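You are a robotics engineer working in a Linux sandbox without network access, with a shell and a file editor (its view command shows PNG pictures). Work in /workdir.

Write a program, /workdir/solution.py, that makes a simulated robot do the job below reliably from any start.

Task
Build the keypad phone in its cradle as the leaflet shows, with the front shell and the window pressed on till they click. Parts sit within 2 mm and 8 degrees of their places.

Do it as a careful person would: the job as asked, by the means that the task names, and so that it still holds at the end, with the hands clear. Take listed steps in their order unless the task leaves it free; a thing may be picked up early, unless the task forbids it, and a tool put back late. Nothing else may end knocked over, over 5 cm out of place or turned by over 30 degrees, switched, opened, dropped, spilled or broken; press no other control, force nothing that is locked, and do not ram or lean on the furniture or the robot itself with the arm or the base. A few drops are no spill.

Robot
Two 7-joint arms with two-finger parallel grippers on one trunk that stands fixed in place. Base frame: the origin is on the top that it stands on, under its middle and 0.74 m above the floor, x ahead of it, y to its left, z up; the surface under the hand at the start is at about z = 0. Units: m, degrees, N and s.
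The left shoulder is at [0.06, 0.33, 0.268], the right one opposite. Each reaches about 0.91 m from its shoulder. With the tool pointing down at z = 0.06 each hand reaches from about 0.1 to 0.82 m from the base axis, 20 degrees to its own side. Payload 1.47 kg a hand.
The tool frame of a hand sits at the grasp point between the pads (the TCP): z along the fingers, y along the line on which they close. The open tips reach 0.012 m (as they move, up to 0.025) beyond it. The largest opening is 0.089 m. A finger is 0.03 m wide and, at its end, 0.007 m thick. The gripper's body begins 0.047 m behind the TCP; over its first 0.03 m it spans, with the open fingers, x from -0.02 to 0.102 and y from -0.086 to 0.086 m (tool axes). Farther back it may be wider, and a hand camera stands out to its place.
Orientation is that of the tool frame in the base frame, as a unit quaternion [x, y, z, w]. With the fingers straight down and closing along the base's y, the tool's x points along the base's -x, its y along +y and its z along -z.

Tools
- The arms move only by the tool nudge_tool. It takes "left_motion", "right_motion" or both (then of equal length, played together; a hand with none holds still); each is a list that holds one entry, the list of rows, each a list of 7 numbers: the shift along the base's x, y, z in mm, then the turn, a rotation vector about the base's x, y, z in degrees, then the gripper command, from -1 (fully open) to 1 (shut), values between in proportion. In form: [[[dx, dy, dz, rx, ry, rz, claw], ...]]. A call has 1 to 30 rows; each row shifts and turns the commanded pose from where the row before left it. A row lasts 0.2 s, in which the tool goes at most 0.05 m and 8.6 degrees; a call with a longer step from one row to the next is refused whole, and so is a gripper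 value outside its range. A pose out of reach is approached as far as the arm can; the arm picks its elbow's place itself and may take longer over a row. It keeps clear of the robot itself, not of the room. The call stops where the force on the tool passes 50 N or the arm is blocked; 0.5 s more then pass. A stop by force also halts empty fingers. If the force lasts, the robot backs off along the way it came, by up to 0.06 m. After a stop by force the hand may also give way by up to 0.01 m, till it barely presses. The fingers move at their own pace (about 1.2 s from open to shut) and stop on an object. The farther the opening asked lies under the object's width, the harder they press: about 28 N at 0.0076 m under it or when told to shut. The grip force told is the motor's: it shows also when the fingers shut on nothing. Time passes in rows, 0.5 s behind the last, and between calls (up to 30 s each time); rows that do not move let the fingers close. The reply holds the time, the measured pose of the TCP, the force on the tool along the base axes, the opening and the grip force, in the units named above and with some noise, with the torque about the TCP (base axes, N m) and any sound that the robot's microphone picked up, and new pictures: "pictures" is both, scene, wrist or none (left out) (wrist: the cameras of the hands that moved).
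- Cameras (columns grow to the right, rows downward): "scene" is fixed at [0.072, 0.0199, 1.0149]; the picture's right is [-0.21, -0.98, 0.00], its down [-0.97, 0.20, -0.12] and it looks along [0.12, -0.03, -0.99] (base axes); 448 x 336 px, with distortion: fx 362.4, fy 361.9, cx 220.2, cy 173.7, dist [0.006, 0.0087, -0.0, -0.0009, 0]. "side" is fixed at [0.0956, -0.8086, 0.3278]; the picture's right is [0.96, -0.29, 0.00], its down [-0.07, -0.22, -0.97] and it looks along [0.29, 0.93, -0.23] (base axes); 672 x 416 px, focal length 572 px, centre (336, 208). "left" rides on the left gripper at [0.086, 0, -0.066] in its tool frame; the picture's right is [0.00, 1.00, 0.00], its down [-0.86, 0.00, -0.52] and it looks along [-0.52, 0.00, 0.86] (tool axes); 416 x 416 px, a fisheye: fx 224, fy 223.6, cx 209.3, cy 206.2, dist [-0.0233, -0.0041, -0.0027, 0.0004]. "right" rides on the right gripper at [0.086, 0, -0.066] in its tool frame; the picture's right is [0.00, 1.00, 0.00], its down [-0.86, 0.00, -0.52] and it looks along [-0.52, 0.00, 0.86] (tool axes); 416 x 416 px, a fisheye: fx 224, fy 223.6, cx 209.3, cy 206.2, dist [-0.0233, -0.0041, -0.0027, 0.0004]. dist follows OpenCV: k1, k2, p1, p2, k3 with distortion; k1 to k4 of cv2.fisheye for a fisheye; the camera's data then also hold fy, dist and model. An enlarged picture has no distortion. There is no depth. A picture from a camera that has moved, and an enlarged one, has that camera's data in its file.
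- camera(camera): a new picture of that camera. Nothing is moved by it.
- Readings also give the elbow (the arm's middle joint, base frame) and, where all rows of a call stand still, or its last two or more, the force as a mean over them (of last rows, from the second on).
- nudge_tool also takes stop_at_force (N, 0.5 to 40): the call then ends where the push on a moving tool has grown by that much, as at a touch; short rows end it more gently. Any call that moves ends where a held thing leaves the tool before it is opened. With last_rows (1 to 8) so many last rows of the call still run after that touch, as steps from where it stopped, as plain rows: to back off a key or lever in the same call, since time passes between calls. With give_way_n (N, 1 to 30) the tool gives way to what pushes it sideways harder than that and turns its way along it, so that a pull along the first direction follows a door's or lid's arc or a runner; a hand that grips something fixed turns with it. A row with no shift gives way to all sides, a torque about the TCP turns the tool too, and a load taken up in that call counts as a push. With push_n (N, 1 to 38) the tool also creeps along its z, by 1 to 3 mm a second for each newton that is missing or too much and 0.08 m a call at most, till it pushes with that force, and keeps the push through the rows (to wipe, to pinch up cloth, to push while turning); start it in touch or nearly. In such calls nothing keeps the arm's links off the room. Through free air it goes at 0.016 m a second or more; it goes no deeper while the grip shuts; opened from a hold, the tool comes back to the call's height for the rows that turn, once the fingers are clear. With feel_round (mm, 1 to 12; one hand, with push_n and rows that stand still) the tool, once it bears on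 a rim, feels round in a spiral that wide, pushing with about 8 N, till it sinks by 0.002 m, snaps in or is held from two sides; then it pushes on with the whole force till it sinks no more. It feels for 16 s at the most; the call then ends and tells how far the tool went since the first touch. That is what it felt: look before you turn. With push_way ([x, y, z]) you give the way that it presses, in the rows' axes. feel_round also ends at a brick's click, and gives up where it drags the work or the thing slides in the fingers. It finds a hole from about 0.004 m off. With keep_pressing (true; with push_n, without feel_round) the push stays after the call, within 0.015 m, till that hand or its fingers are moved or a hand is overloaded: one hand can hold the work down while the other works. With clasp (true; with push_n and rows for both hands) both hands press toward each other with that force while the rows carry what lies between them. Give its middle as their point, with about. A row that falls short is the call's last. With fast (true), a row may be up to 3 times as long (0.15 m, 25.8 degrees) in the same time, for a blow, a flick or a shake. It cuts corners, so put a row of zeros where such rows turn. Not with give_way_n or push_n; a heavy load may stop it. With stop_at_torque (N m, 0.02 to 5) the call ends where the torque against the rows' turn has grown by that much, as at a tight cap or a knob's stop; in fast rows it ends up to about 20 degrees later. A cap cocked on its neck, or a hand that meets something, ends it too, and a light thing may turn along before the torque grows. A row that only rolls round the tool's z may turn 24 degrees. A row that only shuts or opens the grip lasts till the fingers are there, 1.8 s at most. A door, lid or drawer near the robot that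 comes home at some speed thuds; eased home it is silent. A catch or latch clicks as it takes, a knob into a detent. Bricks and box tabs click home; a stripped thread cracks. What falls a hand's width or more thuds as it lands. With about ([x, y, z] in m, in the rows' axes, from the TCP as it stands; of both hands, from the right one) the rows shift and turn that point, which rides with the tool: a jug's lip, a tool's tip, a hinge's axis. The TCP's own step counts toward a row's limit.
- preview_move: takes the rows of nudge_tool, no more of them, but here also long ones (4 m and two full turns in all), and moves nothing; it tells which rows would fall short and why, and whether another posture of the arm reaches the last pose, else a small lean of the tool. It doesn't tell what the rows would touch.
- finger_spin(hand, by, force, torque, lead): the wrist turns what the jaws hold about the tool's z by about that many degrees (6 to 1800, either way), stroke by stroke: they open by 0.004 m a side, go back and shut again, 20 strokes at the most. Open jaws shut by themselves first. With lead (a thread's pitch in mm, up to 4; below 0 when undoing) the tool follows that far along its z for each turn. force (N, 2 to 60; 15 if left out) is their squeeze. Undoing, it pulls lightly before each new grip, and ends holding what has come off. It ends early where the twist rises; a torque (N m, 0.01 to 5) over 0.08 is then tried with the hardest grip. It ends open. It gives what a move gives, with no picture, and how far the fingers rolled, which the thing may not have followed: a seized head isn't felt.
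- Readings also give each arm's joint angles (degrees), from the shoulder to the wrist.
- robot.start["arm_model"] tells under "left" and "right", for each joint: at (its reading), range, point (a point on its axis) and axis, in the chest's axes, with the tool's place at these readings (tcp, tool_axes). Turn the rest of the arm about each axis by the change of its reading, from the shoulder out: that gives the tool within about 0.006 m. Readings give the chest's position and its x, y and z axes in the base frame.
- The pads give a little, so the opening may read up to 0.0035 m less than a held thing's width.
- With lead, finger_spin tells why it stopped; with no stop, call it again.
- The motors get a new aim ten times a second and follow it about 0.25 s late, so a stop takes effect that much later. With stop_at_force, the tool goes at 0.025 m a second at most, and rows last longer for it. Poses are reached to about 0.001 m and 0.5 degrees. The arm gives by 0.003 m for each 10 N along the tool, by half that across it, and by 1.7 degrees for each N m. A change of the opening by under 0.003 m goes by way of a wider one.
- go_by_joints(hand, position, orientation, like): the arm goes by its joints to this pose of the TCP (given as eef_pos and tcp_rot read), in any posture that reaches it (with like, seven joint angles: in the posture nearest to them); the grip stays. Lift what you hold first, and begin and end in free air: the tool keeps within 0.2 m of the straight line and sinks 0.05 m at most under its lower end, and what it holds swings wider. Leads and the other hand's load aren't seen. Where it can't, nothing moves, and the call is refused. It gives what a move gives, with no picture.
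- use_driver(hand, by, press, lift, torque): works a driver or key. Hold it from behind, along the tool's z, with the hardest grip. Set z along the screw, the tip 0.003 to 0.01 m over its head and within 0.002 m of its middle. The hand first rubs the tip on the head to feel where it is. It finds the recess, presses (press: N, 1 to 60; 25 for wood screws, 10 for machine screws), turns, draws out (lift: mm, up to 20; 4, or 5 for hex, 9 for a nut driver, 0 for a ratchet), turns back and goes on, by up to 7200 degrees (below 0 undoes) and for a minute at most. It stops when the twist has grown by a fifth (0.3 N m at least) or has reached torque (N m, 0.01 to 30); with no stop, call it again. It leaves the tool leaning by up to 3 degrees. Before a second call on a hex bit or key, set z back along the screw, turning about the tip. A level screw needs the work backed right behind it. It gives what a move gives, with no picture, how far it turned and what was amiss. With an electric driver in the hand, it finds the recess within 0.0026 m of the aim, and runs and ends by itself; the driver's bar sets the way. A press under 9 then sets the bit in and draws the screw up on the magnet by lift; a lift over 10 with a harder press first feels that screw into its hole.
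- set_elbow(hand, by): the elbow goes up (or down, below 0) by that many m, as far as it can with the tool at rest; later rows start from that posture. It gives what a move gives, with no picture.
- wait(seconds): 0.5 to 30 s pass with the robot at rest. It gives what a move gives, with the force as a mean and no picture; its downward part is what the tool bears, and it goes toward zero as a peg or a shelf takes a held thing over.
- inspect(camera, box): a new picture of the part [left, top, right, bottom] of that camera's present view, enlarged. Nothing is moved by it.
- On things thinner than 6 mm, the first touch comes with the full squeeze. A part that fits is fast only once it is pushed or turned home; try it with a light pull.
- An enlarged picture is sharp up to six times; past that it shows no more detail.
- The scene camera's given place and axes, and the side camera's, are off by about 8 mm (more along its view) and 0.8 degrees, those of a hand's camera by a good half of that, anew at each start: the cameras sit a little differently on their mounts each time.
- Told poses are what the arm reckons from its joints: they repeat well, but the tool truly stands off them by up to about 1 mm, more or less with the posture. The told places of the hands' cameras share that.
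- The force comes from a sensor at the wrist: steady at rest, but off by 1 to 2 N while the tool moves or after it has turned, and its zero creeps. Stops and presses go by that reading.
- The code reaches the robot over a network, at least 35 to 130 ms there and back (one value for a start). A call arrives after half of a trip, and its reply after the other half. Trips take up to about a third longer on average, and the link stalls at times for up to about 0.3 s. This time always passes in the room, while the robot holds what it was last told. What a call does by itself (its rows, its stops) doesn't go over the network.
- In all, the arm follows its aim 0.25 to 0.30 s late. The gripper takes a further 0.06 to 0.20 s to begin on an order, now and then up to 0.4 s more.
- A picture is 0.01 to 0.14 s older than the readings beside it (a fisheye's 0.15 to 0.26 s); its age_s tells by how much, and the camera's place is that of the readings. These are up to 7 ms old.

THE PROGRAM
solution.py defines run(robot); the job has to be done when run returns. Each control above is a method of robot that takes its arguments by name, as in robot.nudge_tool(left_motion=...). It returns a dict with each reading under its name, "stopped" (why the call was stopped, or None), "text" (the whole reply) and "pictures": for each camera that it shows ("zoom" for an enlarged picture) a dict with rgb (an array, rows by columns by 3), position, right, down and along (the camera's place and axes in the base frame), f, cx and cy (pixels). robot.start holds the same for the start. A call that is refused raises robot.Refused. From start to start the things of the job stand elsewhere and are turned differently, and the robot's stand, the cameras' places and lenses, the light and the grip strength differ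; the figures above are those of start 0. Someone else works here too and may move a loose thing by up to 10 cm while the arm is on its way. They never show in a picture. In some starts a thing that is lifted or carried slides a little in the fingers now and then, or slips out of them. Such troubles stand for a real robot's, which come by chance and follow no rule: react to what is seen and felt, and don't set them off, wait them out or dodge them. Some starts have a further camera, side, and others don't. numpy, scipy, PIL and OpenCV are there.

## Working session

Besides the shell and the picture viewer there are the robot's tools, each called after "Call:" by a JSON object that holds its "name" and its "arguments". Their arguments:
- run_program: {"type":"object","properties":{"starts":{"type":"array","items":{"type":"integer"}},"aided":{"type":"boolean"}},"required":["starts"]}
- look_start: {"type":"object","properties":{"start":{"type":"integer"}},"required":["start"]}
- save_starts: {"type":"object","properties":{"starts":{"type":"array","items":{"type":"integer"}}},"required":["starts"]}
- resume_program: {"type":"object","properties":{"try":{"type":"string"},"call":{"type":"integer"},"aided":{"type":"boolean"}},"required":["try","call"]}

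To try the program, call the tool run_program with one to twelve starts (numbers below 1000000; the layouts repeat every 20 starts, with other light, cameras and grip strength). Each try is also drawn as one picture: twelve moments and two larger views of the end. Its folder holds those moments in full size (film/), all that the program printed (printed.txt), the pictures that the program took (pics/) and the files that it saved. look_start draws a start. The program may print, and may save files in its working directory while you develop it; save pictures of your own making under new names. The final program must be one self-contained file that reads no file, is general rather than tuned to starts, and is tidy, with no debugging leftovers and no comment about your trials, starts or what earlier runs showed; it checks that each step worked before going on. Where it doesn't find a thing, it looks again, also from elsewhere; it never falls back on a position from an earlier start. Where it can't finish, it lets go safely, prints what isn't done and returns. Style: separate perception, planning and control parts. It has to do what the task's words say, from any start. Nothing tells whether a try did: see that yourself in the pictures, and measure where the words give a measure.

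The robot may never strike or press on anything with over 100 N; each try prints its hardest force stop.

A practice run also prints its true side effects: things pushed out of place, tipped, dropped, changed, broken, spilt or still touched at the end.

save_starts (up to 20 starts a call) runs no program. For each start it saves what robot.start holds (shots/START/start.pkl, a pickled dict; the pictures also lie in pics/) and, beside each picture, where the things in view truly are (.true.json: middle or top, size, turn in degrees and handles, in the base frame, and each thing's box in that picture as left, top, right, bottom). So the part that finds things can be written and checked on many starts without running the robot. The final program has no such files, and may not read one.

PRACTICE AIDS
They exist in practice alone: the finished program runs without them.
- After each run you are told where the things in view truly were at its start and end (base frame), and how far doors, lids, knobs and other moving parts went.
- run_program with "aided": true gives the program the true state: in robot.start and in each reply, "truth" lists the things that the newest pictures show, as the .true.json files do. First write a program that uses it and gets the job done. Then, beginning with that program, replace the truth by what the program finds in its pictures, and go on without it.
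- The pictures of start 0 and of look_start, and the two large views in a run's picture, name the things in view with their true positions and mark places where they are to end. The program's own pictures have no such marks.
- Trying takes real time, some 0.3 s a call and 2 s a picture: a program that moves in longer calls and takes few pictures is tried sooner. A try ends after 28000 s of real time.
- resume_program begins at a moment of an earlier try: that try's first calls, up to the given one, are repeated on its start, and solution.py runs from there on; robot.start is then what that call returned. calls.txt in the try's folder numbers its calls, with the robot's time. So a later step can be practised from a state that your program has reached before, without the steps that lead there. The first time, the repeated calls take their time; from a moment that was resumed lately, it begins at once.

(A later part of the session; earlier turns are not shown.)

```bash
                   if hand.posture(goal) is not None and hand.posture(hovering(goal)) is not None]
        if not choices:
            raise Mishap(f"the fingers cannot get at the {model.name}")
        goal = min(choices, key=lambda choice: choice[0])[1]
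        hand.set_opening(opening)
        hand.travel(hovering(goal))
        hand.settle(moved(goal, 4 * Z), 0.7)
        hand.feel(moved(goal, -2 * Z))
        for force in (10, 20, 32) if model in CLICKING else (8,):
            if not hand.clicks if model in CLICKING else hand.tool[2, 3] - goal[2, 3] > 0.6:
                hand.push(force)
        height = hand.tool[2, 3] - goal[2, 3]
        hand.move(hovering(goal))
        bench.sight_seat(hand, model, T)
        T = bench.lying[model] = bench.confirm(hand, model, seat)
        print("   PRESSED", round(height, 2), np.round(bench.misfit(hand, model, T), 2), hand.clicks)
        if abs(height) > 1 or np.any(np.array(bench.misfit(hand, model, T)) > SEATED):
            raise Mishap(f"the {model.name} does not sit in its seat")
        if model in CLICKING and not hand.clicks:
            raise Mishap(f"the {model.name} has not clicked")
        bench.built[model] = inverse(hand.phone) @ bench.lying.pop(model)

    def install(self, model):
        """Gets the part into its seat, starting over as often as something goes wrong."""
        bench, pressed = self.bench, 0
        self.failed_grips.clear()
        bench.room.shunned.clear()
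        for hand in bench.hands:
            hand.clicks = 0
        for _ in range(TRIES_PER_PART):
            T = bench.locate(model)
            if T is None:
                raise Mishap(f"the {model.name} is nowhere to be seen")
            try:
                near = pressed < 2 and np.all(np.array(bench.misfit(bench.active, model, T)) < (2, 8))
                if near or self.bring(model):
                    pressed = pressed + 1 if near else 1
                    return self.press_home(bench.active, model)
            except Mishap as mishap:
                print(f"Trying again: {mishap}.")
                self.let_go()
        raise Mishap(f"the {model.name} would not go in")

    def let_go(self):
        """Sets down whatever is still held, right where the hand is, and lifts the hand."""
        hand = self.bench.active
        if hand is not None:
            with contextlib.suppress(Slip):
                if hand.load:
                    hand.feel(moved(hand.aim, Z * (15 - hand.aim[2, 3])), step=3)
            hand.set_opening(min(hand.opening + ROOM_TO_RELEASE, FULL_OPENING))
            hand.rise()

    def persist(self, step, *arguments):
        """Takes a step, and again if it goes wrong."""
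        for _ in range(3):
            try:
                return step(*arguments)
            except Mishap as mishap:
                print(f"Trying again: {mishap}.")
                self.let_go()
        return step(*arguments)

    def build(self):
        bench = self.bench
        for step in (bench.clear_hands, bench.find_cradle, bench.find_leaflet):
            self.persist(step)
        for hand in bench.by_ease(bench.cradle[:3, 3]):
            self.persist(bench.calibrate, hand)
        self.persist(bench.survey)
        for model in SEATS:
            self.install(model)


def run(robot):
    builder = Builder(robot)
    try:
        builder.build()
    except Mishap as mishap:
        print(f"Giving up: {mishap}.")
    finally:
        with contextlib.suppress(Mishap):
            builder.let_go()
            builder.bench.use(None)
    missing = [model.name for model in SEATS if model not in builder.bench.built]
    print(f"Not done: {', '.join(missing)}." if missing else "The phone is built.")
E
sed -i 's/^def find_leaflet(/def leaflet_in(/' src/35_search.py
cat > dev/log.py <<'E'
import pickle,time
np.set_printoptions(suppress=True,linewidth=200,precision=2)
LOG=[];TRACE=[];T0=time.time();TRUTH={}
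TN={'battery':'grey battery','display':'small display'}
def desc(T): return '%s y%.1f t%.1f'%(T[:3,3].round(1),yaw_of(T),tilt_of(T))
def tru(m):
    o=TRUTH.get(TN.get(m.name,m.name))
    return '' if o is None else 'TRUE %d,%d,%d y%d t%d'%(*np.round(np.array(o['centre'])*1000),o['yaw'],o['tilt'])
_print=print
def print(*a,**k):
    TRACE.append('## '+' '.join(map(str,a)));
    if not str(a[0]).startswith(' '): _print(*a,**k)
def wrap_(cls,name,after,before=None):
    f=getattr(cls,name)
    def g(self,*a,**k):
        if before: before(self,*a,**k)
        r=f(self,*a,**k)
        if after: after(r,self,*a,**k)
        return r
    setattr(cls,name,g)
def _call(r,h,c,**k):
    for o in r.get('truth') or []: TRUTH[o['name']]=o
    if c=='inspect': h.raw=r['pictures']['zoom'];return
    if c=='wait': return
    s=h.side;rows=k.get(s+'_motion',[[[0]*7]])[0]
    TRACE.append('%.0f %s %s %s %s pos %s F %s open %.1f/%.1f g%.0f %s %s'%(r['t'],s[0],c[:5],np.sum(rows,axis=0)[:3].round(1),{a:b for a,b in k.items() if a in('push_n','stop_at_force')} or '',(1000*np.array(r[s+'_eef_pos'])).round(1),r[s+'_ft_force'],1000*r[s+'_opening'],h.asked_opening,r[s+'_finger_force'],(r['stopped'] or '')[:75],r.get('heard') or ''))
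    if r.get('heard'): print('   heard',r['heard'])
wrap_(Hand,'call',_call)
def _view(v,h,centre,radius):
    LOG.append(dict(pic={k:h.raw[k] for k in('rgb','f','cx','cy')},camera=v.camera,tool=h.tool,opening=h.opening,side=h.side,centre=np.array(centre),radius=radius,truth=dict(TRUTH)))
wrap_(Hand,'view',_view)
_bf=best_fit;LAST=[0]
def best_fit(*a,**k):
    r=_bf(*a,**k);LAST[0]=r[1]
    if len(a)>3 and a[3]==(3,3,0,0.2,0.2,3):
        t=LOG[-1]['tool'];print('   v%d in hand %.2f'%(len(LOG)-1,r[1]),difference(inverse(t)@r[0],inverse(t)@a[2][0]).round(1),tru(a[1]),'exp',apply(a[2][0],a[1].top/2).round(1))
    if len(a[0])==1: LOG[-1].setdefault('fits',[]).append((a[1].name,a[2][0],r[0]))
    return r
_me=measure
def measure(*a):
    r=_me(*a);LAST[0]=r[1];return r
wrap_(Bench,'measure',lambda r,b,m,n:print('   v%d measured'%(len(LOG)-1),m.name,b.active.side,'%.2f'%LAST[0],'NONE near %s'%n[:3,3].round() if r is None else desc(r),tru(m)),lambda *a:LAST.__setitem__(0,0))
wrap_(Bench,'confirm',lambda r,b,h,m,T:print('   v%d confirm %.2f'%(len(LOG)-1,LAST[0]),difference(r,T)[[0,1,5]].round(1)))
wrap_(Bench,'sight_seat',lambda r,b,h,m,T:print('   v%d seat %.2f'%(len(LOG)-1,LAST[0]),difference(h.phone,h.old)[[0,1,5]].round(1)),lambda b,h,m,T:setattr(h,'old',h.phone))
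wrap_(Bench,'calibrate',lambda r,b,h:print('   v%d calibrated'%(len(LOG)-1),h.side,desc(h.phone)))
wrap_(Bench,'find_leaflet',lambda r,b:print('   v%d cradle'%(len(LOG)-1),desc(b.cradle),'leaflet',desc(b.room.leaflet)))
def _sv(r,b):
    out=[]
    for m in SEATS:
        o=TRUTH.get(TN.get(m.name,m.name))
        if m not in b.lying: out.append(m.name+' MISSING')
        elif o and np.linalg.norm(1000*np.array(o['centre'][:2])-b.lying[m][:2,3])>6: out.append(m.name+' OFF '+desc(b.lying[m])+tru(m))
    print('   v%d survey'%(len(LOG)-1),out,[desc(b.lying[m]) for m in PARTS_BOARDS if m in b.lying])
wrap_(Bench,'survey',_sv)
wrap_(Builder,'install',None,lambda b,m:print('   ===== %s t=%.0f real %.0f'%(m.name,b.bench.active.reply['t'],time.time()-T0)))
def _pl(r,b,m):
    h,g=r;b.g=g;print('   plan',h.side,'cost %.1f w%.0f bite %.1f drop %.1f off %.0f tilt %.0f'%(g.cost,g.width,g.bite,g.drop,apply(inverse(g.tool),m.top)[0],180-tilt_of(g.tool)),g.seat_yaw)
wrap_(Builder,'plan',_pl)
def _fl(r,h,goal,step=1.0):
    if step==1 or r: print('   feel',r,difference(h.tool,goal)[:3].round(1))
wrap_(Hand,'feel',_fl)
wrap_(Hand,'grip',lambda r,h,*a,**k:print('   grip %.1f %.0fN'%(h.opening,h.reply[h.side+'_finger_force']),k or ''))
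wrap_(Builder,'lay_down',lambda r,b,h,m,*a:print('laid down',m.name))
wrap_(Builder,'press_home',lambda r,b,h,m:print('   done',tru(m)))
_run=run
def run(robot):
    try: _run(robot)
    finally:
        pickle.dump(LOG,open('views.pkl','wb'));open('trace.txt','w').write('\n'.join(TRACE)+'\n');_print('real',round(time.time()-T0))
E
cat > dev/p.sh <<'E'
#!/bin/bash
# p.sh 014_22 [from] [to]
grep "^##" /workdir/runs/${1/_/_start}/trace.txt | cut -c3- | sed -n "/${2:-cradle}/,/${3:-ZZZZ}/p" | tr -s ' ' | sed 's/\[ /[/g; s/ \]/]/g' | awk '/=====|Trying|measured|Giving|survey|laid/{printf "\n"} {printf "%s;",$0}' | cut -c1-${W:-600}; echo
E
sed -i "s/v=View(l\['pic'\],l\['camera'\])/v=View(l['pic'],l['camera'],l['centre'],l['radius'])/; s/glob.glob('\/workdir\/runs\/%s\*'%run)/glob.glob('\/workdir\/runs\/%s'%run.replace('_start','_').replace('_','_start'))/" dev/lib.py
python3 dev/build.py log && python3 -c "
exec(open('solution.py').read())
import sys;sys.path.insert(0,'dev')
from layouts import layout
ph=flat(293,20,12,-90);built={BACK_SHELL:ph}
for m,(b,p) in SEATS.items():
    seat=built[b]@pose(p);t=time.time()
    g=min(grasps(m,flat(300,200,12*(m in STANDS),10),built,seat),key=lambda g:g.cost)
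    op=37 if m is FRONT_SHELL else max(min(m.size[:2])-18,0)
    _print(m.name,'%.1fs cost %.1f w%.0f bite %.1f drop %.1f off %.0f tilt %.0f'%(time.time()-t,g.cost,g.width,g.bite,g.drop,apply(inverse(g.tool),m.top)[0],180-tilt_of(g.tool)),[(round(a),round((inverse(seat)@T)[2,3]-tip_reach(op),1)) for a,T in pressing_poses(m,seat,built,op)])
    built[m]=seat
" | sed 's/np.float64//g'
```

```text
camera module 1.1s cost 3.1 w9 bite 3.8 drop 0.8 off -12 tilt 0 [(6, (5.0)), (6, (5.0)), (14, (5.0)), (14, (5.0))]
vibration motor 1.1s cost 5.2 w6 bite 3.8 drop 4.7 off 0 tilt 0 [(6, (5.0)), (6, (5.0)), (14, (5.0)), (14, (5.0))]
loudspeaker 1.1s cost 1.8 w22 bite 3.8 drop 0.8 off -2 tilt 0 [(0, (5.0)), (0, (5.0)), (0, (5.0)), (0, (5.0))]
antenna block 1.0s cost 1.8 w7 bite 3.8 drop 1.3 off 0 tilt 0 [(0, (5.0)), (0, (5.0))]
battery 1.0s cost 1.8 w34 bite 3.8 drop 1.3 off 0 tilt 0 [(0, (5.0)), (0, (5.0)), (0, (5.0)), (0, (5.0))]
main board 0.7s cost 0.0 w42 bite 4.3 drop 0.0 off 0 tilt 0 [(0, (2.5)), (0, (2.5)), (0, (2.5)), (0, (2.5))]
earpiece 1.1s cost 2.2 w6 bite 3.7 drop 1.2 off 0 tilt 0 [(0, (4.0)), (0, (4.0)), (0, (4.0)), (0, (4.0))]
display 1.2s cost 1.8 w35 bite 3.8 drop 1.3 off 0 tilt 0 [(0, (4.0)), (0, (4.0)), (0, (4.0)), (0, (4.0))]
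key mat 1.2s cost 0.0 w33 bite 4.3 drop 0.0 off 0 tilt 0 [(0, (7.0)), (0, (7.0)), (0, (7.0)), (0, (7.0))]
front shell 0.9s cost 0.0 w47 bite 5.1 drop 0.0 off 0 tilt 0 [(0, (11.5)), (0, (11.5)), (0, (11.5)), (0, (11.5))]
display window 1.2s cost 3.6 w38 bite 3.8 drop 3.1 off 0 tilt 0 [(0, (2.0)), (0, (2.0)), (0, (2.0)), (0, (2.0))]
```

```bash
cd /workdir && wc -l src/*.py dev/*.py && cat src/00_head.py src/10_geometry.py
```

```text
    10 src/00_head.py
    78 src/10_geometry.py
    96 src/20_models.py
   129 src/25_catalogue.py
   143 src/30_edges.py
   187 src/35_search.py
   208 src/50_arms.py
   121 src/55_grasps.py
   149 src/60_hand.py
   208 src/70_bench.py
   216 src/80_builder.py
    36 dev/base.py
     4 dev/build.py
     8 dev/ed.py
     5 dev/head.py
    58 dev/kin0.py
    15 dev/layouts.py
    42 dev/lib.py
    69 dev/log.py
    33 dev/m_fit.py
    77 dev/m_parts.py
    42 dev/m_shell.py
    14 dev/m_view.py
    16 dev/mont.py
    30 dev/off.py
    19 dev/ortho.py
    12 dev/plot.py
     6 dev/summ.py
    22 dev/t1.py
    14 dev/views.py
  2067 total
"""Builds the keypad phone in its cradle, in the order of the leaflet."""

import copy
import functools
import itertools
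from dataclasses import dataclass

import cv2
import numpy as np
from scipy.spatial.transform import Rotation
# --------------------------------------------------------------------------------------
# Geometry. Lengths are in mm, angles in degrees, poses are 4 x 4 matrices.
# --------------------------------------------------------------------------------------

X, Y, Z = np.eye(3)


def unit(v):
    return v / np.maximum(np.linalg.norm(v, axis=-1, keepdims=True), 1e-12)


def angle_between(a, b):
    return np.degrees(np.arccos(np.clip(unit(a) @ unit(b), -1, 1)))


def wrap(angle, period=360.0):
    return (angle + period / 2) % period - period / 2


def pose(position=(0, 0, 0), rotvec=(0, 0, 0)):
    T = np.eye(4)
    T[:3, :3] = cv2.Rodrigues(np.radians(np.asarray(rotvec, float)))[0]
    T[:3, 3] = position
    return T


def frame(position, axes):
    return pose(position, Rotation.from_matrix(np.transpose(axes)).as_rotvec(degrees=True))


def turn(axis, angle):
    return pose(rotvec=axis * angle)


def flat(x, y, z, yaw=0.0):
    return pose((x, y, z), Z * yaw)


def moved(T, shift):
    return pose(shift) @ T


def inverse(T):
    return np.linalg.inv(T)


def apply(T, points):
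    return np.asarray(points, float) @ T[:3, :3].T + T[:3, 3]


def yaw_of(T):
    return np.degrees(np.arctan2(T[1, 0] - T[0, 1], T[0, 0] + T[1, 1]))


def tilt_of(T):
    return angle_between(T[:3, 2], Z)


def difference(goal, now):
    """The shift and the rotation vector, in base axes, that take `now` to `goal`."""
    rotation = Rotation.from_matrix(goal[:3, :3] @ now[:3, :3].T)
    return np.r_[goal[:3, 3] - now[:3, 3], rotation.as_rotvec(degrees=True)]


def stepped(T, step):
    """The pose T after a shift and a turn about its own origin, both in base axes."""
    result = pose(rotvec=step[3:]) @ T
    result[:3, 3] = T[:3, 3] + step[:3]
    return result


def grid(centre, half, step):
    """Points of a square about the centre, indexed by their steps along x and y."""
    ticks = np.arange(-round(half / step), round(half / step) + 1) * step
    return np.stack(np.meshgrid(ticks, ticks, indexing="ij"), axis=-1) + np.asarray(centre)[:2]


FINGERS_DOWN = turn(Y, 180)
```

```bash
cd /workdir && cat src/70_bench.py src/80_builder.py
```

```text
# --------------------------------------------------------------------------------------
# Control: looking round the bench, and keeping track of where everything is
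# --------------------------------------------------------------------------------------

LOOK_OPENING = 60
SURVEY_ORDER = (MAIN_BOARD, FRONT_SHELL, BATTERY, KEY_MAT, DISPLAY, WINDOW, MOTOR, CAMERA, EARPIECE, LOUDSPEAKER, ANTENNA)


class Bench:
    """The two hands, and what their cameras have found."""

    def __init__(self, robot):
        chest = frame(1000 * np.array(robot.start["chest position"]), robot.start["chest axes"])
        arms = {side: Arm(robot.start["arm_model"][side], chest) for side in ("left", "right")}
        self.room = Room(list(arms.values()))
        self.hands = [Hand(robot, side, arm, self.room) for side, arm in arms.items()]
        self.active = None
        self.cradle = None                           # the back shell's rough pose
        self.lying = {}                              # what lies about, in the base frame
        self.built = {BACK_SHELL: np.eye(4)}         # what sits in the phone, in the phone's frame

    def use(self, hand):
        """Makes way for the hand: only one is over the table at a time."""
        if self.active not in (None, hand):
            self.active.travel(self.room.parking(self.active.arm))
        self.active = hand
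        return hand

    def things(self, hand, without=None):
        known = {**self.lying, **{model: hand.phone @ T for model, T in self.built.items()}}
        return {model: T for model, T in known.items() if model is not without}

    def seat(self, hand, model):
        base, place = SEATS[model]
        return hand.phone @ self.built[base] @ pose(place)

    def by_ease(self, point):
        """The hands, the one better placed for work at the point first."""
        def hardship(hand):
            poses = [flat(*point[:2], LOWEST_TRAVEL, yaw) @ FINGERS_DOWN for yaw in range(0, 360, 45)]
            return (sum(hand.posture(T, LOOK_OPENING) is None for T in poses) - 2.5 * (hand is self.active)
                    + abs(np.linalg.norm(point[:2] - hand.arm.shoulder[:2]) - 420) / 100)
        return sorted(self.hands, key=hardship)

    def look(self, target, radius, hands=None, **how):
        """Takes the first of the hands that can to where it sees the target, and returns the view."""
        for hand in hands or self.by_ease(target):
            goal = self.room.viewpoint(hand.arm, hand.tool, target, LOOK_OPENING, **how)
            if goal is not None:
                self.use(hand).rise()
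                if hand.asked_opening != LOOK_OPENING:
                    hand.set_opening(LOOK_OPENING)
                hand.travel(goal)
                return hand.view(target, radius)
        raise Mishap(f"no hand can get a look at {target.round()}")

    def clear_hands(self):
        for hand in self.hands:
            goal = self.room.parking(hand.arm)
            hand.swing(goal, hand.arm.joints_for(goal))

    def find_cradle(self):
        for x, y in itertools.product((290, 200), (0, 300, -300, 150, -150, 450)):
            view = self.look(np.array([x, y, CRADLE_SIZE[2]]), 240, distance=330, slant=5)
            score, rough = search(view, BACK_SHELL, view.target, 220)[0]
            if score > 0.7:
                view = self.look(rough[:3, 3], 90, distance=180, slant=25)
                fits = [fit_shell(view, rough @ turn(Z, yaw)) for yaw in (0, 180)]
                T, support = best_fit([view], BACK_SHELL, fits, FREE, 0.5)
                if support > 0.5:
                    self.cradle = flat(*T[:2, 3], CRADLE_SIZE[2], yaw_of(T))
                    return
        raise Mishap("the cradle with the back shell is nowhere to be seen")

    def find_leaflet(self):
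        for aside in (0, 200, -200):
            view = self.look(self.cradle[:3, 3] + (200, aside, 0), 340, distance=420, slant=10)
            score, T = leaflet_in(view, self.cradle)
            if score > 22:
                self.room.leaflet = T
                return
        raise Mishap("the leaflet is nowhere to be seen")

    def calibrate(self, hand):
        """Finds how the hand's camera sits, and where the back shell is as this arm reckons."""
        self.use(hand).set_opening(FULL_OPENING)
        goals = [self.cradle @ flat(0, 0, 58, yaw) @ FINGERS_DOWN @ pose(-ahead * X)
                 for yaw, ahead in ((0, 10), (90, 0), (90, 90), (180, 10), (270, 0), (270, 90))]
        views, tools = [], []
        for goal in sorted((T for T in goals if hand.posture(T) is not None), key=lambda T: hand.posture(T)[6]):
            hand.travel(goal)
            views.append(hand.view(self.cradle[:3, 3], 68))
            tools.append(hand.tool)
        mount, phone, support = calibrate(views, tools, hand.mount, self.cradle) if len(views) > 2 else (None, None, 0)
        if support < 0.62:
            self.cradle = self.cradle @ turn(Z, 180)
            raise Mishap("the views of the back shell do not agree")

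        hand.set_opening(4)
        floor = [flat(*phone[:2, 3], CRADLE_SIZE[2], yaw_of(phone)) @ flat(-15, 0, FLOOR + tip_reach(4), yaw) @ FINGERS_DOWN
                 for yaw in (0, 180)]
        floor = max(floor, key=lambda T: -np.inf if hand.posture(T) is None else hand.posture(T)[6])
        hand.travel(hovering(floor))
        if hand.feel(moved(floor, 4 * Z), step=4) or not hand.feel(moved(floor, -4 * Z)):
            raise Mishap("the fingers did not meet the back shell where it was seen")
        height = hand.tool[2, 3] - tip_reach(4) - FLOOR
        hand.mount, hand.phone = moved(mount, Z * (phone[2, 3] - height)), flat(*phone[:2, 3], height, yaw_of(phone))
        hand.rise()

    def stations(self):
        """Middles of areas that together cover the bench, the nearest to the hand first."""
        sides = (1, 0, -1) if self.active.side == "left" else (-1, 0, 1)
        return [np.array([300, self.cradle[1, 3] + side * 250, 5]) for side in sides]

    def scan(self, middle, slant=10):
        """One view of a wide area from high above, and enlargements of its pieces."""
        wide = self.look(middle, 240, distance=340, slant=slant)
        return [wide, *(self.active.view(middle + (x, y, 0), 100) for x in (-155, 0, 155) for y in (-130, 0, 130))]

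    def candidates(self, model, views):
        """Poses at which the views may show the part, the likeliest first."""
        views = [view for view in views if (view.radius > 150) == (model.radius > 35)]
        found = [sighting for view in views for sighting in sightings(view, model)]
        found += [speck for view in views if model.radius < 15 for speck in specks(view)]
        found = [(score - 0.3 * self.is_taken(model, T), T) for score, T in found
                 if self.room.distance(T[None, :3, 3])[0] > 2 and abs(T[1, 3] - self.cradle[1, 3]) < 520 - model.radius]
        return [T for score, T in sorted(found, key=lambda sighting: -sighting[0]) if score > 0.38]

    def is_taken(self, model, T):
        """Whether another thing of the same kind is known to lie at this place."""
        kind = PARTS_BOARDS if model in PARTS_BOARDS else [BACK_SHELL, *SEATS]
        return any(other.solids[0].distance(apply(inverse(place), T[:3, 3])) < 1
                   for other, place in self.things(self.active, without=model).items() if other in kind)

    def survey(self):
        """Notes roughly where the parts and the boards under them lie."""
        views = [view for middle in self.stations() for view in self.scan(middle)]
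        plain = [two_toned(view) for view in views]
        for model in PARTS_BOARDS:
            for T in self.candidates(model, plain)[:1]:
                self.lying[model] = fit(plain, model, flat(*T[:2, 3], 0, yaw_of(T)), reach=8)
        for model in SURVEY_ORDER:
            for T in self.candidates(model, views)[:1]:
                self.lying[model] = T
                if model in STANDS:
                    self.lying[STANDS[model]] = flat(*T[:2, 3], 0, yaw_of(T))

    def measure(self, model, near):
        """The part's pose from two close views, or None if it is not near the pose given."""
        distance = 65 + 1.3 * max(model.radius - 25, 0)
        views = [self.look(apply(near, model.top), model.radius + 12, distance=distance, slant=-12)]
        score, rough = search(views[0], model, near[:3, 3], 14)[0]
        if score < (0.45 if model.radius < 15 else 0.25):
            return None
        views.append(self.look(apply(rough, model.top), model.radius + 12, [self.active],
                               earlier=views, distance=distance, slant=33))
        T, support = measure(views, model, rough)
        if tilt_of(T) < max(2.5, 50 / model.radius):
            T = fit(views, model, flat(*(apply(T, model.top) - model.top), yaw_of(T)), LEVEL, 0.5)
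        return T if support > 0.55 and T[2, 3] > -2.5 else None

    def guesses(self, model):
        """Where the part was last known, then what new looks round there and all over the bench turn up."""
        middles = self.stations()
        if model in self.lying:
            yield self.lying[model]
            middles.insert(0, np.r_[self.lying[model][:2, 3], 5])
        for (slant, aside), middle in itertools.product(((10, 0), (25, 45)), middles):
            tried = []
            with contextlib.suppress(Mishap):
                for T in self.candidates(model, self.scan(middle + aside * X, slant)):
                    if len(tried) < 4 and all(np.linalg.norm(T[:2, 3] - place) > 10 for place in tried):
                        tried.append(T[:2, 3])
                        yield T

    def locate(self, model):
        """Finds the part, wherever it has got to, and measures its pose."""
        for guess in self.guesses(model):
            with contextlib.suppress(Mishap):
                T = self.measure(model, guess)
                if T is not None:
                    self.lying[model] = T
                    return T
        return None

    def sight_seat(self, hand, model, T):
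        """Corrects the hand's reckoning of the phone by a view of the part's seat, with the part at T."""
        base, place = SEATS[model]
        view = hand.view(apply(hand.phone @ self.built[base], np.multiply(place, (0.7, 0, 1))), max(model.radius + 8, 40))
        view.hide(apply(T, 1.03 * model.corners))
        for other in list(self.built)[list(self.built).index(base) + 1:]:
            view.hide(apply(hand.phone @ self.built[other], other.corners))
        seen, support = best_fit([view], base, [hand.phone @ self.built[base]], (1, 1, 0, 0, 0, 0.1), 1.2)
        if support > 0.35:
            hand.phone = seen @ inverse(self.built[base])

    def misfit(self, hand, model, T):
        """How far the pose T is from the part's seat: in mm sideways, and in degrees."""
        off = inverse(self.seat(hand, model)) @ T
        return np.linalg.norm(off[:2, 3]), abs(wrap(yaw_of(off), model.symmetry))

    def confirm(self, hand, model, T):
        """The part's pose as the hand sees it from where it is, given that it lies close to T."""
        view = hand.view(apply(T, model.top), model.radius + 8)
        seen, support = best_fit([view], model, [T @ pose(1.5 * way) for way in (0 * X, X, -X, Y, -Y)], reach=1.2)
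        if support < 0.4:
            raise Mishap(f"the {model.name} is not where it was expected")
        return seen
# --------------------------------------------------------------------------------------
# Control: building the phone
# --------------------------------------------------------------------------------------

TRIES_PER_PART = 14
SEATED = (1.5, 6)           # how far from its seat a part may end, in mm and degrees


class Builder:
    """Takes the leaflet's steps, and checks each before the next."""

    def __init__(self, robot):
        self.bench = Bench(robot)
        self.failed_grips = []          # the tool's poses at which the present part was not got hold of

    def plan(self, model):
        """The hand and the grasp with which to take the part."""
        bench, choices = self.bench, []
        T = bench.lying[model]

        def cost(grasp):
            goal = T @ grasp.tool
            return grasp.cost + 2.5 * sum(np.linalg.norm(goal[:3, 3] - failed[:3, 3]) < 8
                                          and abs(goal[:3, 1] @ failed[:3, 1]) > 0.98 for failed in self.failed_grips)

        options = sorted(grasps(model, T, bench.things(bench.active, without=model), bench.seat(bench.active, model)), key=cost)
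        for rank, hand in enumerate(bench.by_ease(T[:3, 3])):
            for grasp in options:
                places = [T] if grasp.seat_yaw is None else [T, bench.seat(hand, model) @ turn(Z, grasp.seat_yaw)]
                goals = [place @ grasp.tool for place in places]
                if all(hand.posture(goal, grasp.opening) is not None for goal in [*goals, *map(hovering, goals)]):
                    choices.append((cost(grasp) + rank, hand, grasp))
                    break
        if not choices:
            raise Mishap(f"no hand can take the {model.name} where it lies")
        return min(choices, key=lambda choice: choice[0])[1:]

    def pick(self, hand, model, grasp):
        """Takes the part up, and returns its pose in the tool's frame."""
        bench = self.bench
        bench.use(hand).set_opening(grasp.opening)
        hand.travel(hovering(bench.lying[model] @ grasp.tool))
        T = bench.lying[model] = bench.confirm(hand, model, bench.lying[model])
        goal = T @ grasp.tool
        self.failed_grips.append(goal)
        hand.settle(goal @ pose(-(grasp.bite + 2.5) * Z), 0.6)
        scraping = grasp.bite < 3
        hand.feel(goal @ pose((1.5 if scraping else 0.2) * Z))
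        if hand.tool[2, 3] - goal[2, 3] > 1.5:
            raise Mishap(f"something is in the fingers' way beside the {model.name}")
        held = inverse(hand.tool) @ T
        hand.grip(model, grasp.width, **({"push_n": 6} if scraping else {}))
        self.failed_grips.pop()
        hand.rise()
        return moved(held, -Y * apply(held, model.top)[1])

    def lay_down(self, hand, model, grasp, held, goal):
        """Lowers the held part at the tool's pose given until it rests, and lets go."""
        hand.travel(hovering(goal))
        if not hand.feel(moved(goal, 8 * Z), step=4):
            hand.feel(moved(goal, -4 * Z))
        T = hand.tool @ held
        self.bench.lying[model] = flat(*T[:3, 3], yaw_of(T))
        hand.set_opening(grasp.opening + 2)
        hand.rise()

    def free_spot(self, hand, model, grasp, held):
        """A pose of the tool at which the held part lies on a free piece of the table."""
        bench, now = self.bench, hand.tool
        lowest = np.r_[apply(now @ held, model.corners), apply(now, finger_sweep(0, grasp.opening))][:, 2].min()
        foot = np.r_[apply(now @ held, model.top)[:2], lowest]
        places = free_places(model, bench.things(hand, without=model), bench.room, hand.phone[:3, 3])
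        for place, yaw in itertools.product(places, (0, 60, -60, 120, -120, 180)):
            goal = flat(*place, yaw) @ moved(now, -foot)
            if all(hand.posture(T) is not None for T in (goal, hovering(goal))):
                return goal
        return bench.lying[model] @ inverse(held)

    def insert(self, hand, model, grasp, held):
        """Sets the held part into its seat and lets go. Returns False, still holding it, if it will not go in."""
        bench, seat_turn = self.bench, turn(Z, grasp.seat_yaw)
        hand.travel(hovering(bench.seat(hand, model) @ seat_turn @ inverse(held)))
        view = hand.view(apply(hand.tool @ held, model.top), model.radius + 7)
        seen, support = best_fit([view], model, [hand.tool @ moved(held, slide * X) for slide in (0, -2.5, 2.5, -5, 5)],
                                 (3, 3, 0, 0.2, 0.2, 3))
        slide = difference(seen, hand.tool @ held)
        if support > 0.45:
            if np.linalg.norm(slide[:3]) > 2 or np.linalg.norm(slide[3:5]) > 3:
                return False
            held = inverse(hand.tool) @ seen
        bench.sight_seat(hand, model, hand.tool @ held)
        goal = bench.seat(hand, model) @ seat_turn @ inverse(held)
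        entry = max({FRONT_SHELL: 6, MAIN_BOARD: PINS - POSTS}.get(model, RIBS - FLOOR), grasp.drop)
        for offset in (0 * X, X, -X, Y, -Y):
            aim = goal @ pose(0.8 * offset)
            hand.settle(moved(aim, (entry + 2) * Z), 0.3)
            hand.feel(moved(aim, (grasp.drop - 1.5) * Z))
            if hand.tool[2, 3] - goal[2, 3] < grasp.drop + (2 if model in CLICKING else 1.3):
                bench.lying[model] = goal @ held
                hand.set_opening(grasp.width + ROOM_TO_RELEASE)
                hand.rise()
                return True
        return False

    def bring(self, model):
        """Takes the part to its seat, or to where it can be taken better. Tells whether it is in its seat."""
        hand, grasp = self.plan(model)
        try:
            held = self.pick(hand, model, grasp)
            if grasp.seat_yaw is None:
                self.lay_down(hand, model, grasp, held, self.free_spot(hand, model, grasp, held))
            elif self.insert(hand, model, grasp, held):
                return True
            else:
                self.lay_down(hand, model, grasp, held, self.bench.lying[model] @ inverse(held))
        except Slip:
            self.bench.lying[model] = flat(*(self.bench.lying[model][:2, 3] + hand.tool[:2, 3]) / 2, 0)
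            raise
        return False

    def press_home(self, hand, model):
        """Presses on the part in its seat with the fingertips, till it clicks if it is one that does."""
        bench = self.bench
        T = bench.lying[model] = bench.confirm(hand, model, bench.lying[model])
        if np.any(np.array(bench.misfit(hand, model, T)) > (2.5, 10)):
            raise Mishap(f"the {model.name} lies beside its seat")
        opening = 37 if model is FRONT_SHELL else max(min(model.size[:2]) - 18, 0)
        seat = flat(*bench.seat(hand, model)[:3, 3], yaw_of(T))
        choices = [(aside + abs(hand.posture(goal)[6] - hand.joints[6]) / 12, goal)
                   for aside, goal in pressing_poses(model, seat, bench.things(hand, without=model), opening)
                   if hand.posture(goal) is not None and hand.posture(hovering(goal)) is not None]
        if not choices:
            raise Mishap(f"the fingers cannot get at the {model.name}")
        goal = min(choices, key=lambda choice: choice[0])[1]
        hand.set_opening(opening)
        hand.travel(hovering(goal))
        hand.settle(moved(goal, 4 * Z), 0.7)
        hand.feel(moved(goal, -2 * Z))
        for force in (10, 20, 32) if model in CLICKING else (8,):
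            if not hand.clicks if model in CLICKING else hand.tool[2, 3] - goal[2, 3] > 0.6:
                hand.push(force)
        height = hand.tool[2, 3] - goal[2, 3]
        hand.move(hovering(goal))
        bench.sight_seat(hand, model, T)
        T = bench.lying[model] = bench.confirm(hand, model, seat)
        print("   PRESSED", round(height, 2), np.round(bench.misfit(hand, model, T), 2), hand.clicks)
        if abs(height) > 1 or np.any(np.array(bench.misfit(hand, model, T)) > SEATED):
            raise Mishap(f"the {model.name} does not sit in its seat")
        if model in CLICKING and not hand.clicks:
            raise Mishap(f"the {model.name} has not clicked")
        bench.built[model] = inverse(hand.phone) @ bench.lying.pop(model)

    def install(self, model):
        """Gets the part into its seat, starting over as often as something goes wrong."""
        bench, pressed = self.bench, 0
        self.failed_grips.clear()
        bench.room.shunned.clear()
        for hand in bench.hands:
            hand.clicks = 0
        for _ in range(TRIES_PER_PART):
            T = bench.locate(model)
            if T is None:
                raise Mishap(f"the {model.name} is nowhere to be seen")
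            try:
                near = pressed < 2 and np.all(np.array(bench.misfit(bench.active, model, T)) < (2, 8))
                if near or self.bring(model):
                    pressed = pressed + 1 if near else 1
                    return self.press_home(bench.active, model)
            except Mishap as mishap:
                print(f"Trying again: {mishap}.")
                self.let_go()
        raise Mishap(f"the {model.name} would not go in")

    def let_go(self):
        """Sets down whatever is still held, right where the hand is, and lifts the hand."""
        hand = self.bench.active
        if hand is not None:
            with contextlib.suppress(Slip):
                if hand.load:
                    hand.feel(moved(hand.aim, Z * (15 - hand.aim[2, 3])), step=3)
            hand.set_opening(min(hand.opening + ROOM_TO_RELEASE, FULL_OPENING))
            hand.rise()

    def persist(self, step, *arguments):
        """Takes a step, and again if it goes wrong."""
        for _ in range(3):
            try:
                return step(*arguments)
            except Mishap as mishap:
                print(f"Trying again: {mishap}.")
                self.let_go()
        return step(*arguments)

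    def build(self):
        bench = self.bench
        for step in (bench.clear_hands, bench.find_cradle, bench.find_leaflet):
            self.persist(step)
        for hand in bench.by_ease(bench.cradle[:3, 3]):
            self.persist(bench.calibrate, hand)
        self.persist(bench.survey)
        for model in SEATS:
            self.install(model)


def run(robot):
    builder = Builder(robot)
    try:
        builder.build()
    except Mishap as mishap:
        print(f"Giving up: {mishap}.")
    finally:
        with contextlib.suppress(Mishap):
            builder.let_go()
            builder.bench.use(None)
    missing = [model.name for model in SEATS if model not in builder.bench.built]
    print(f"Not done: {', '.join(missing)}." if missing else "The phone is built.")
```

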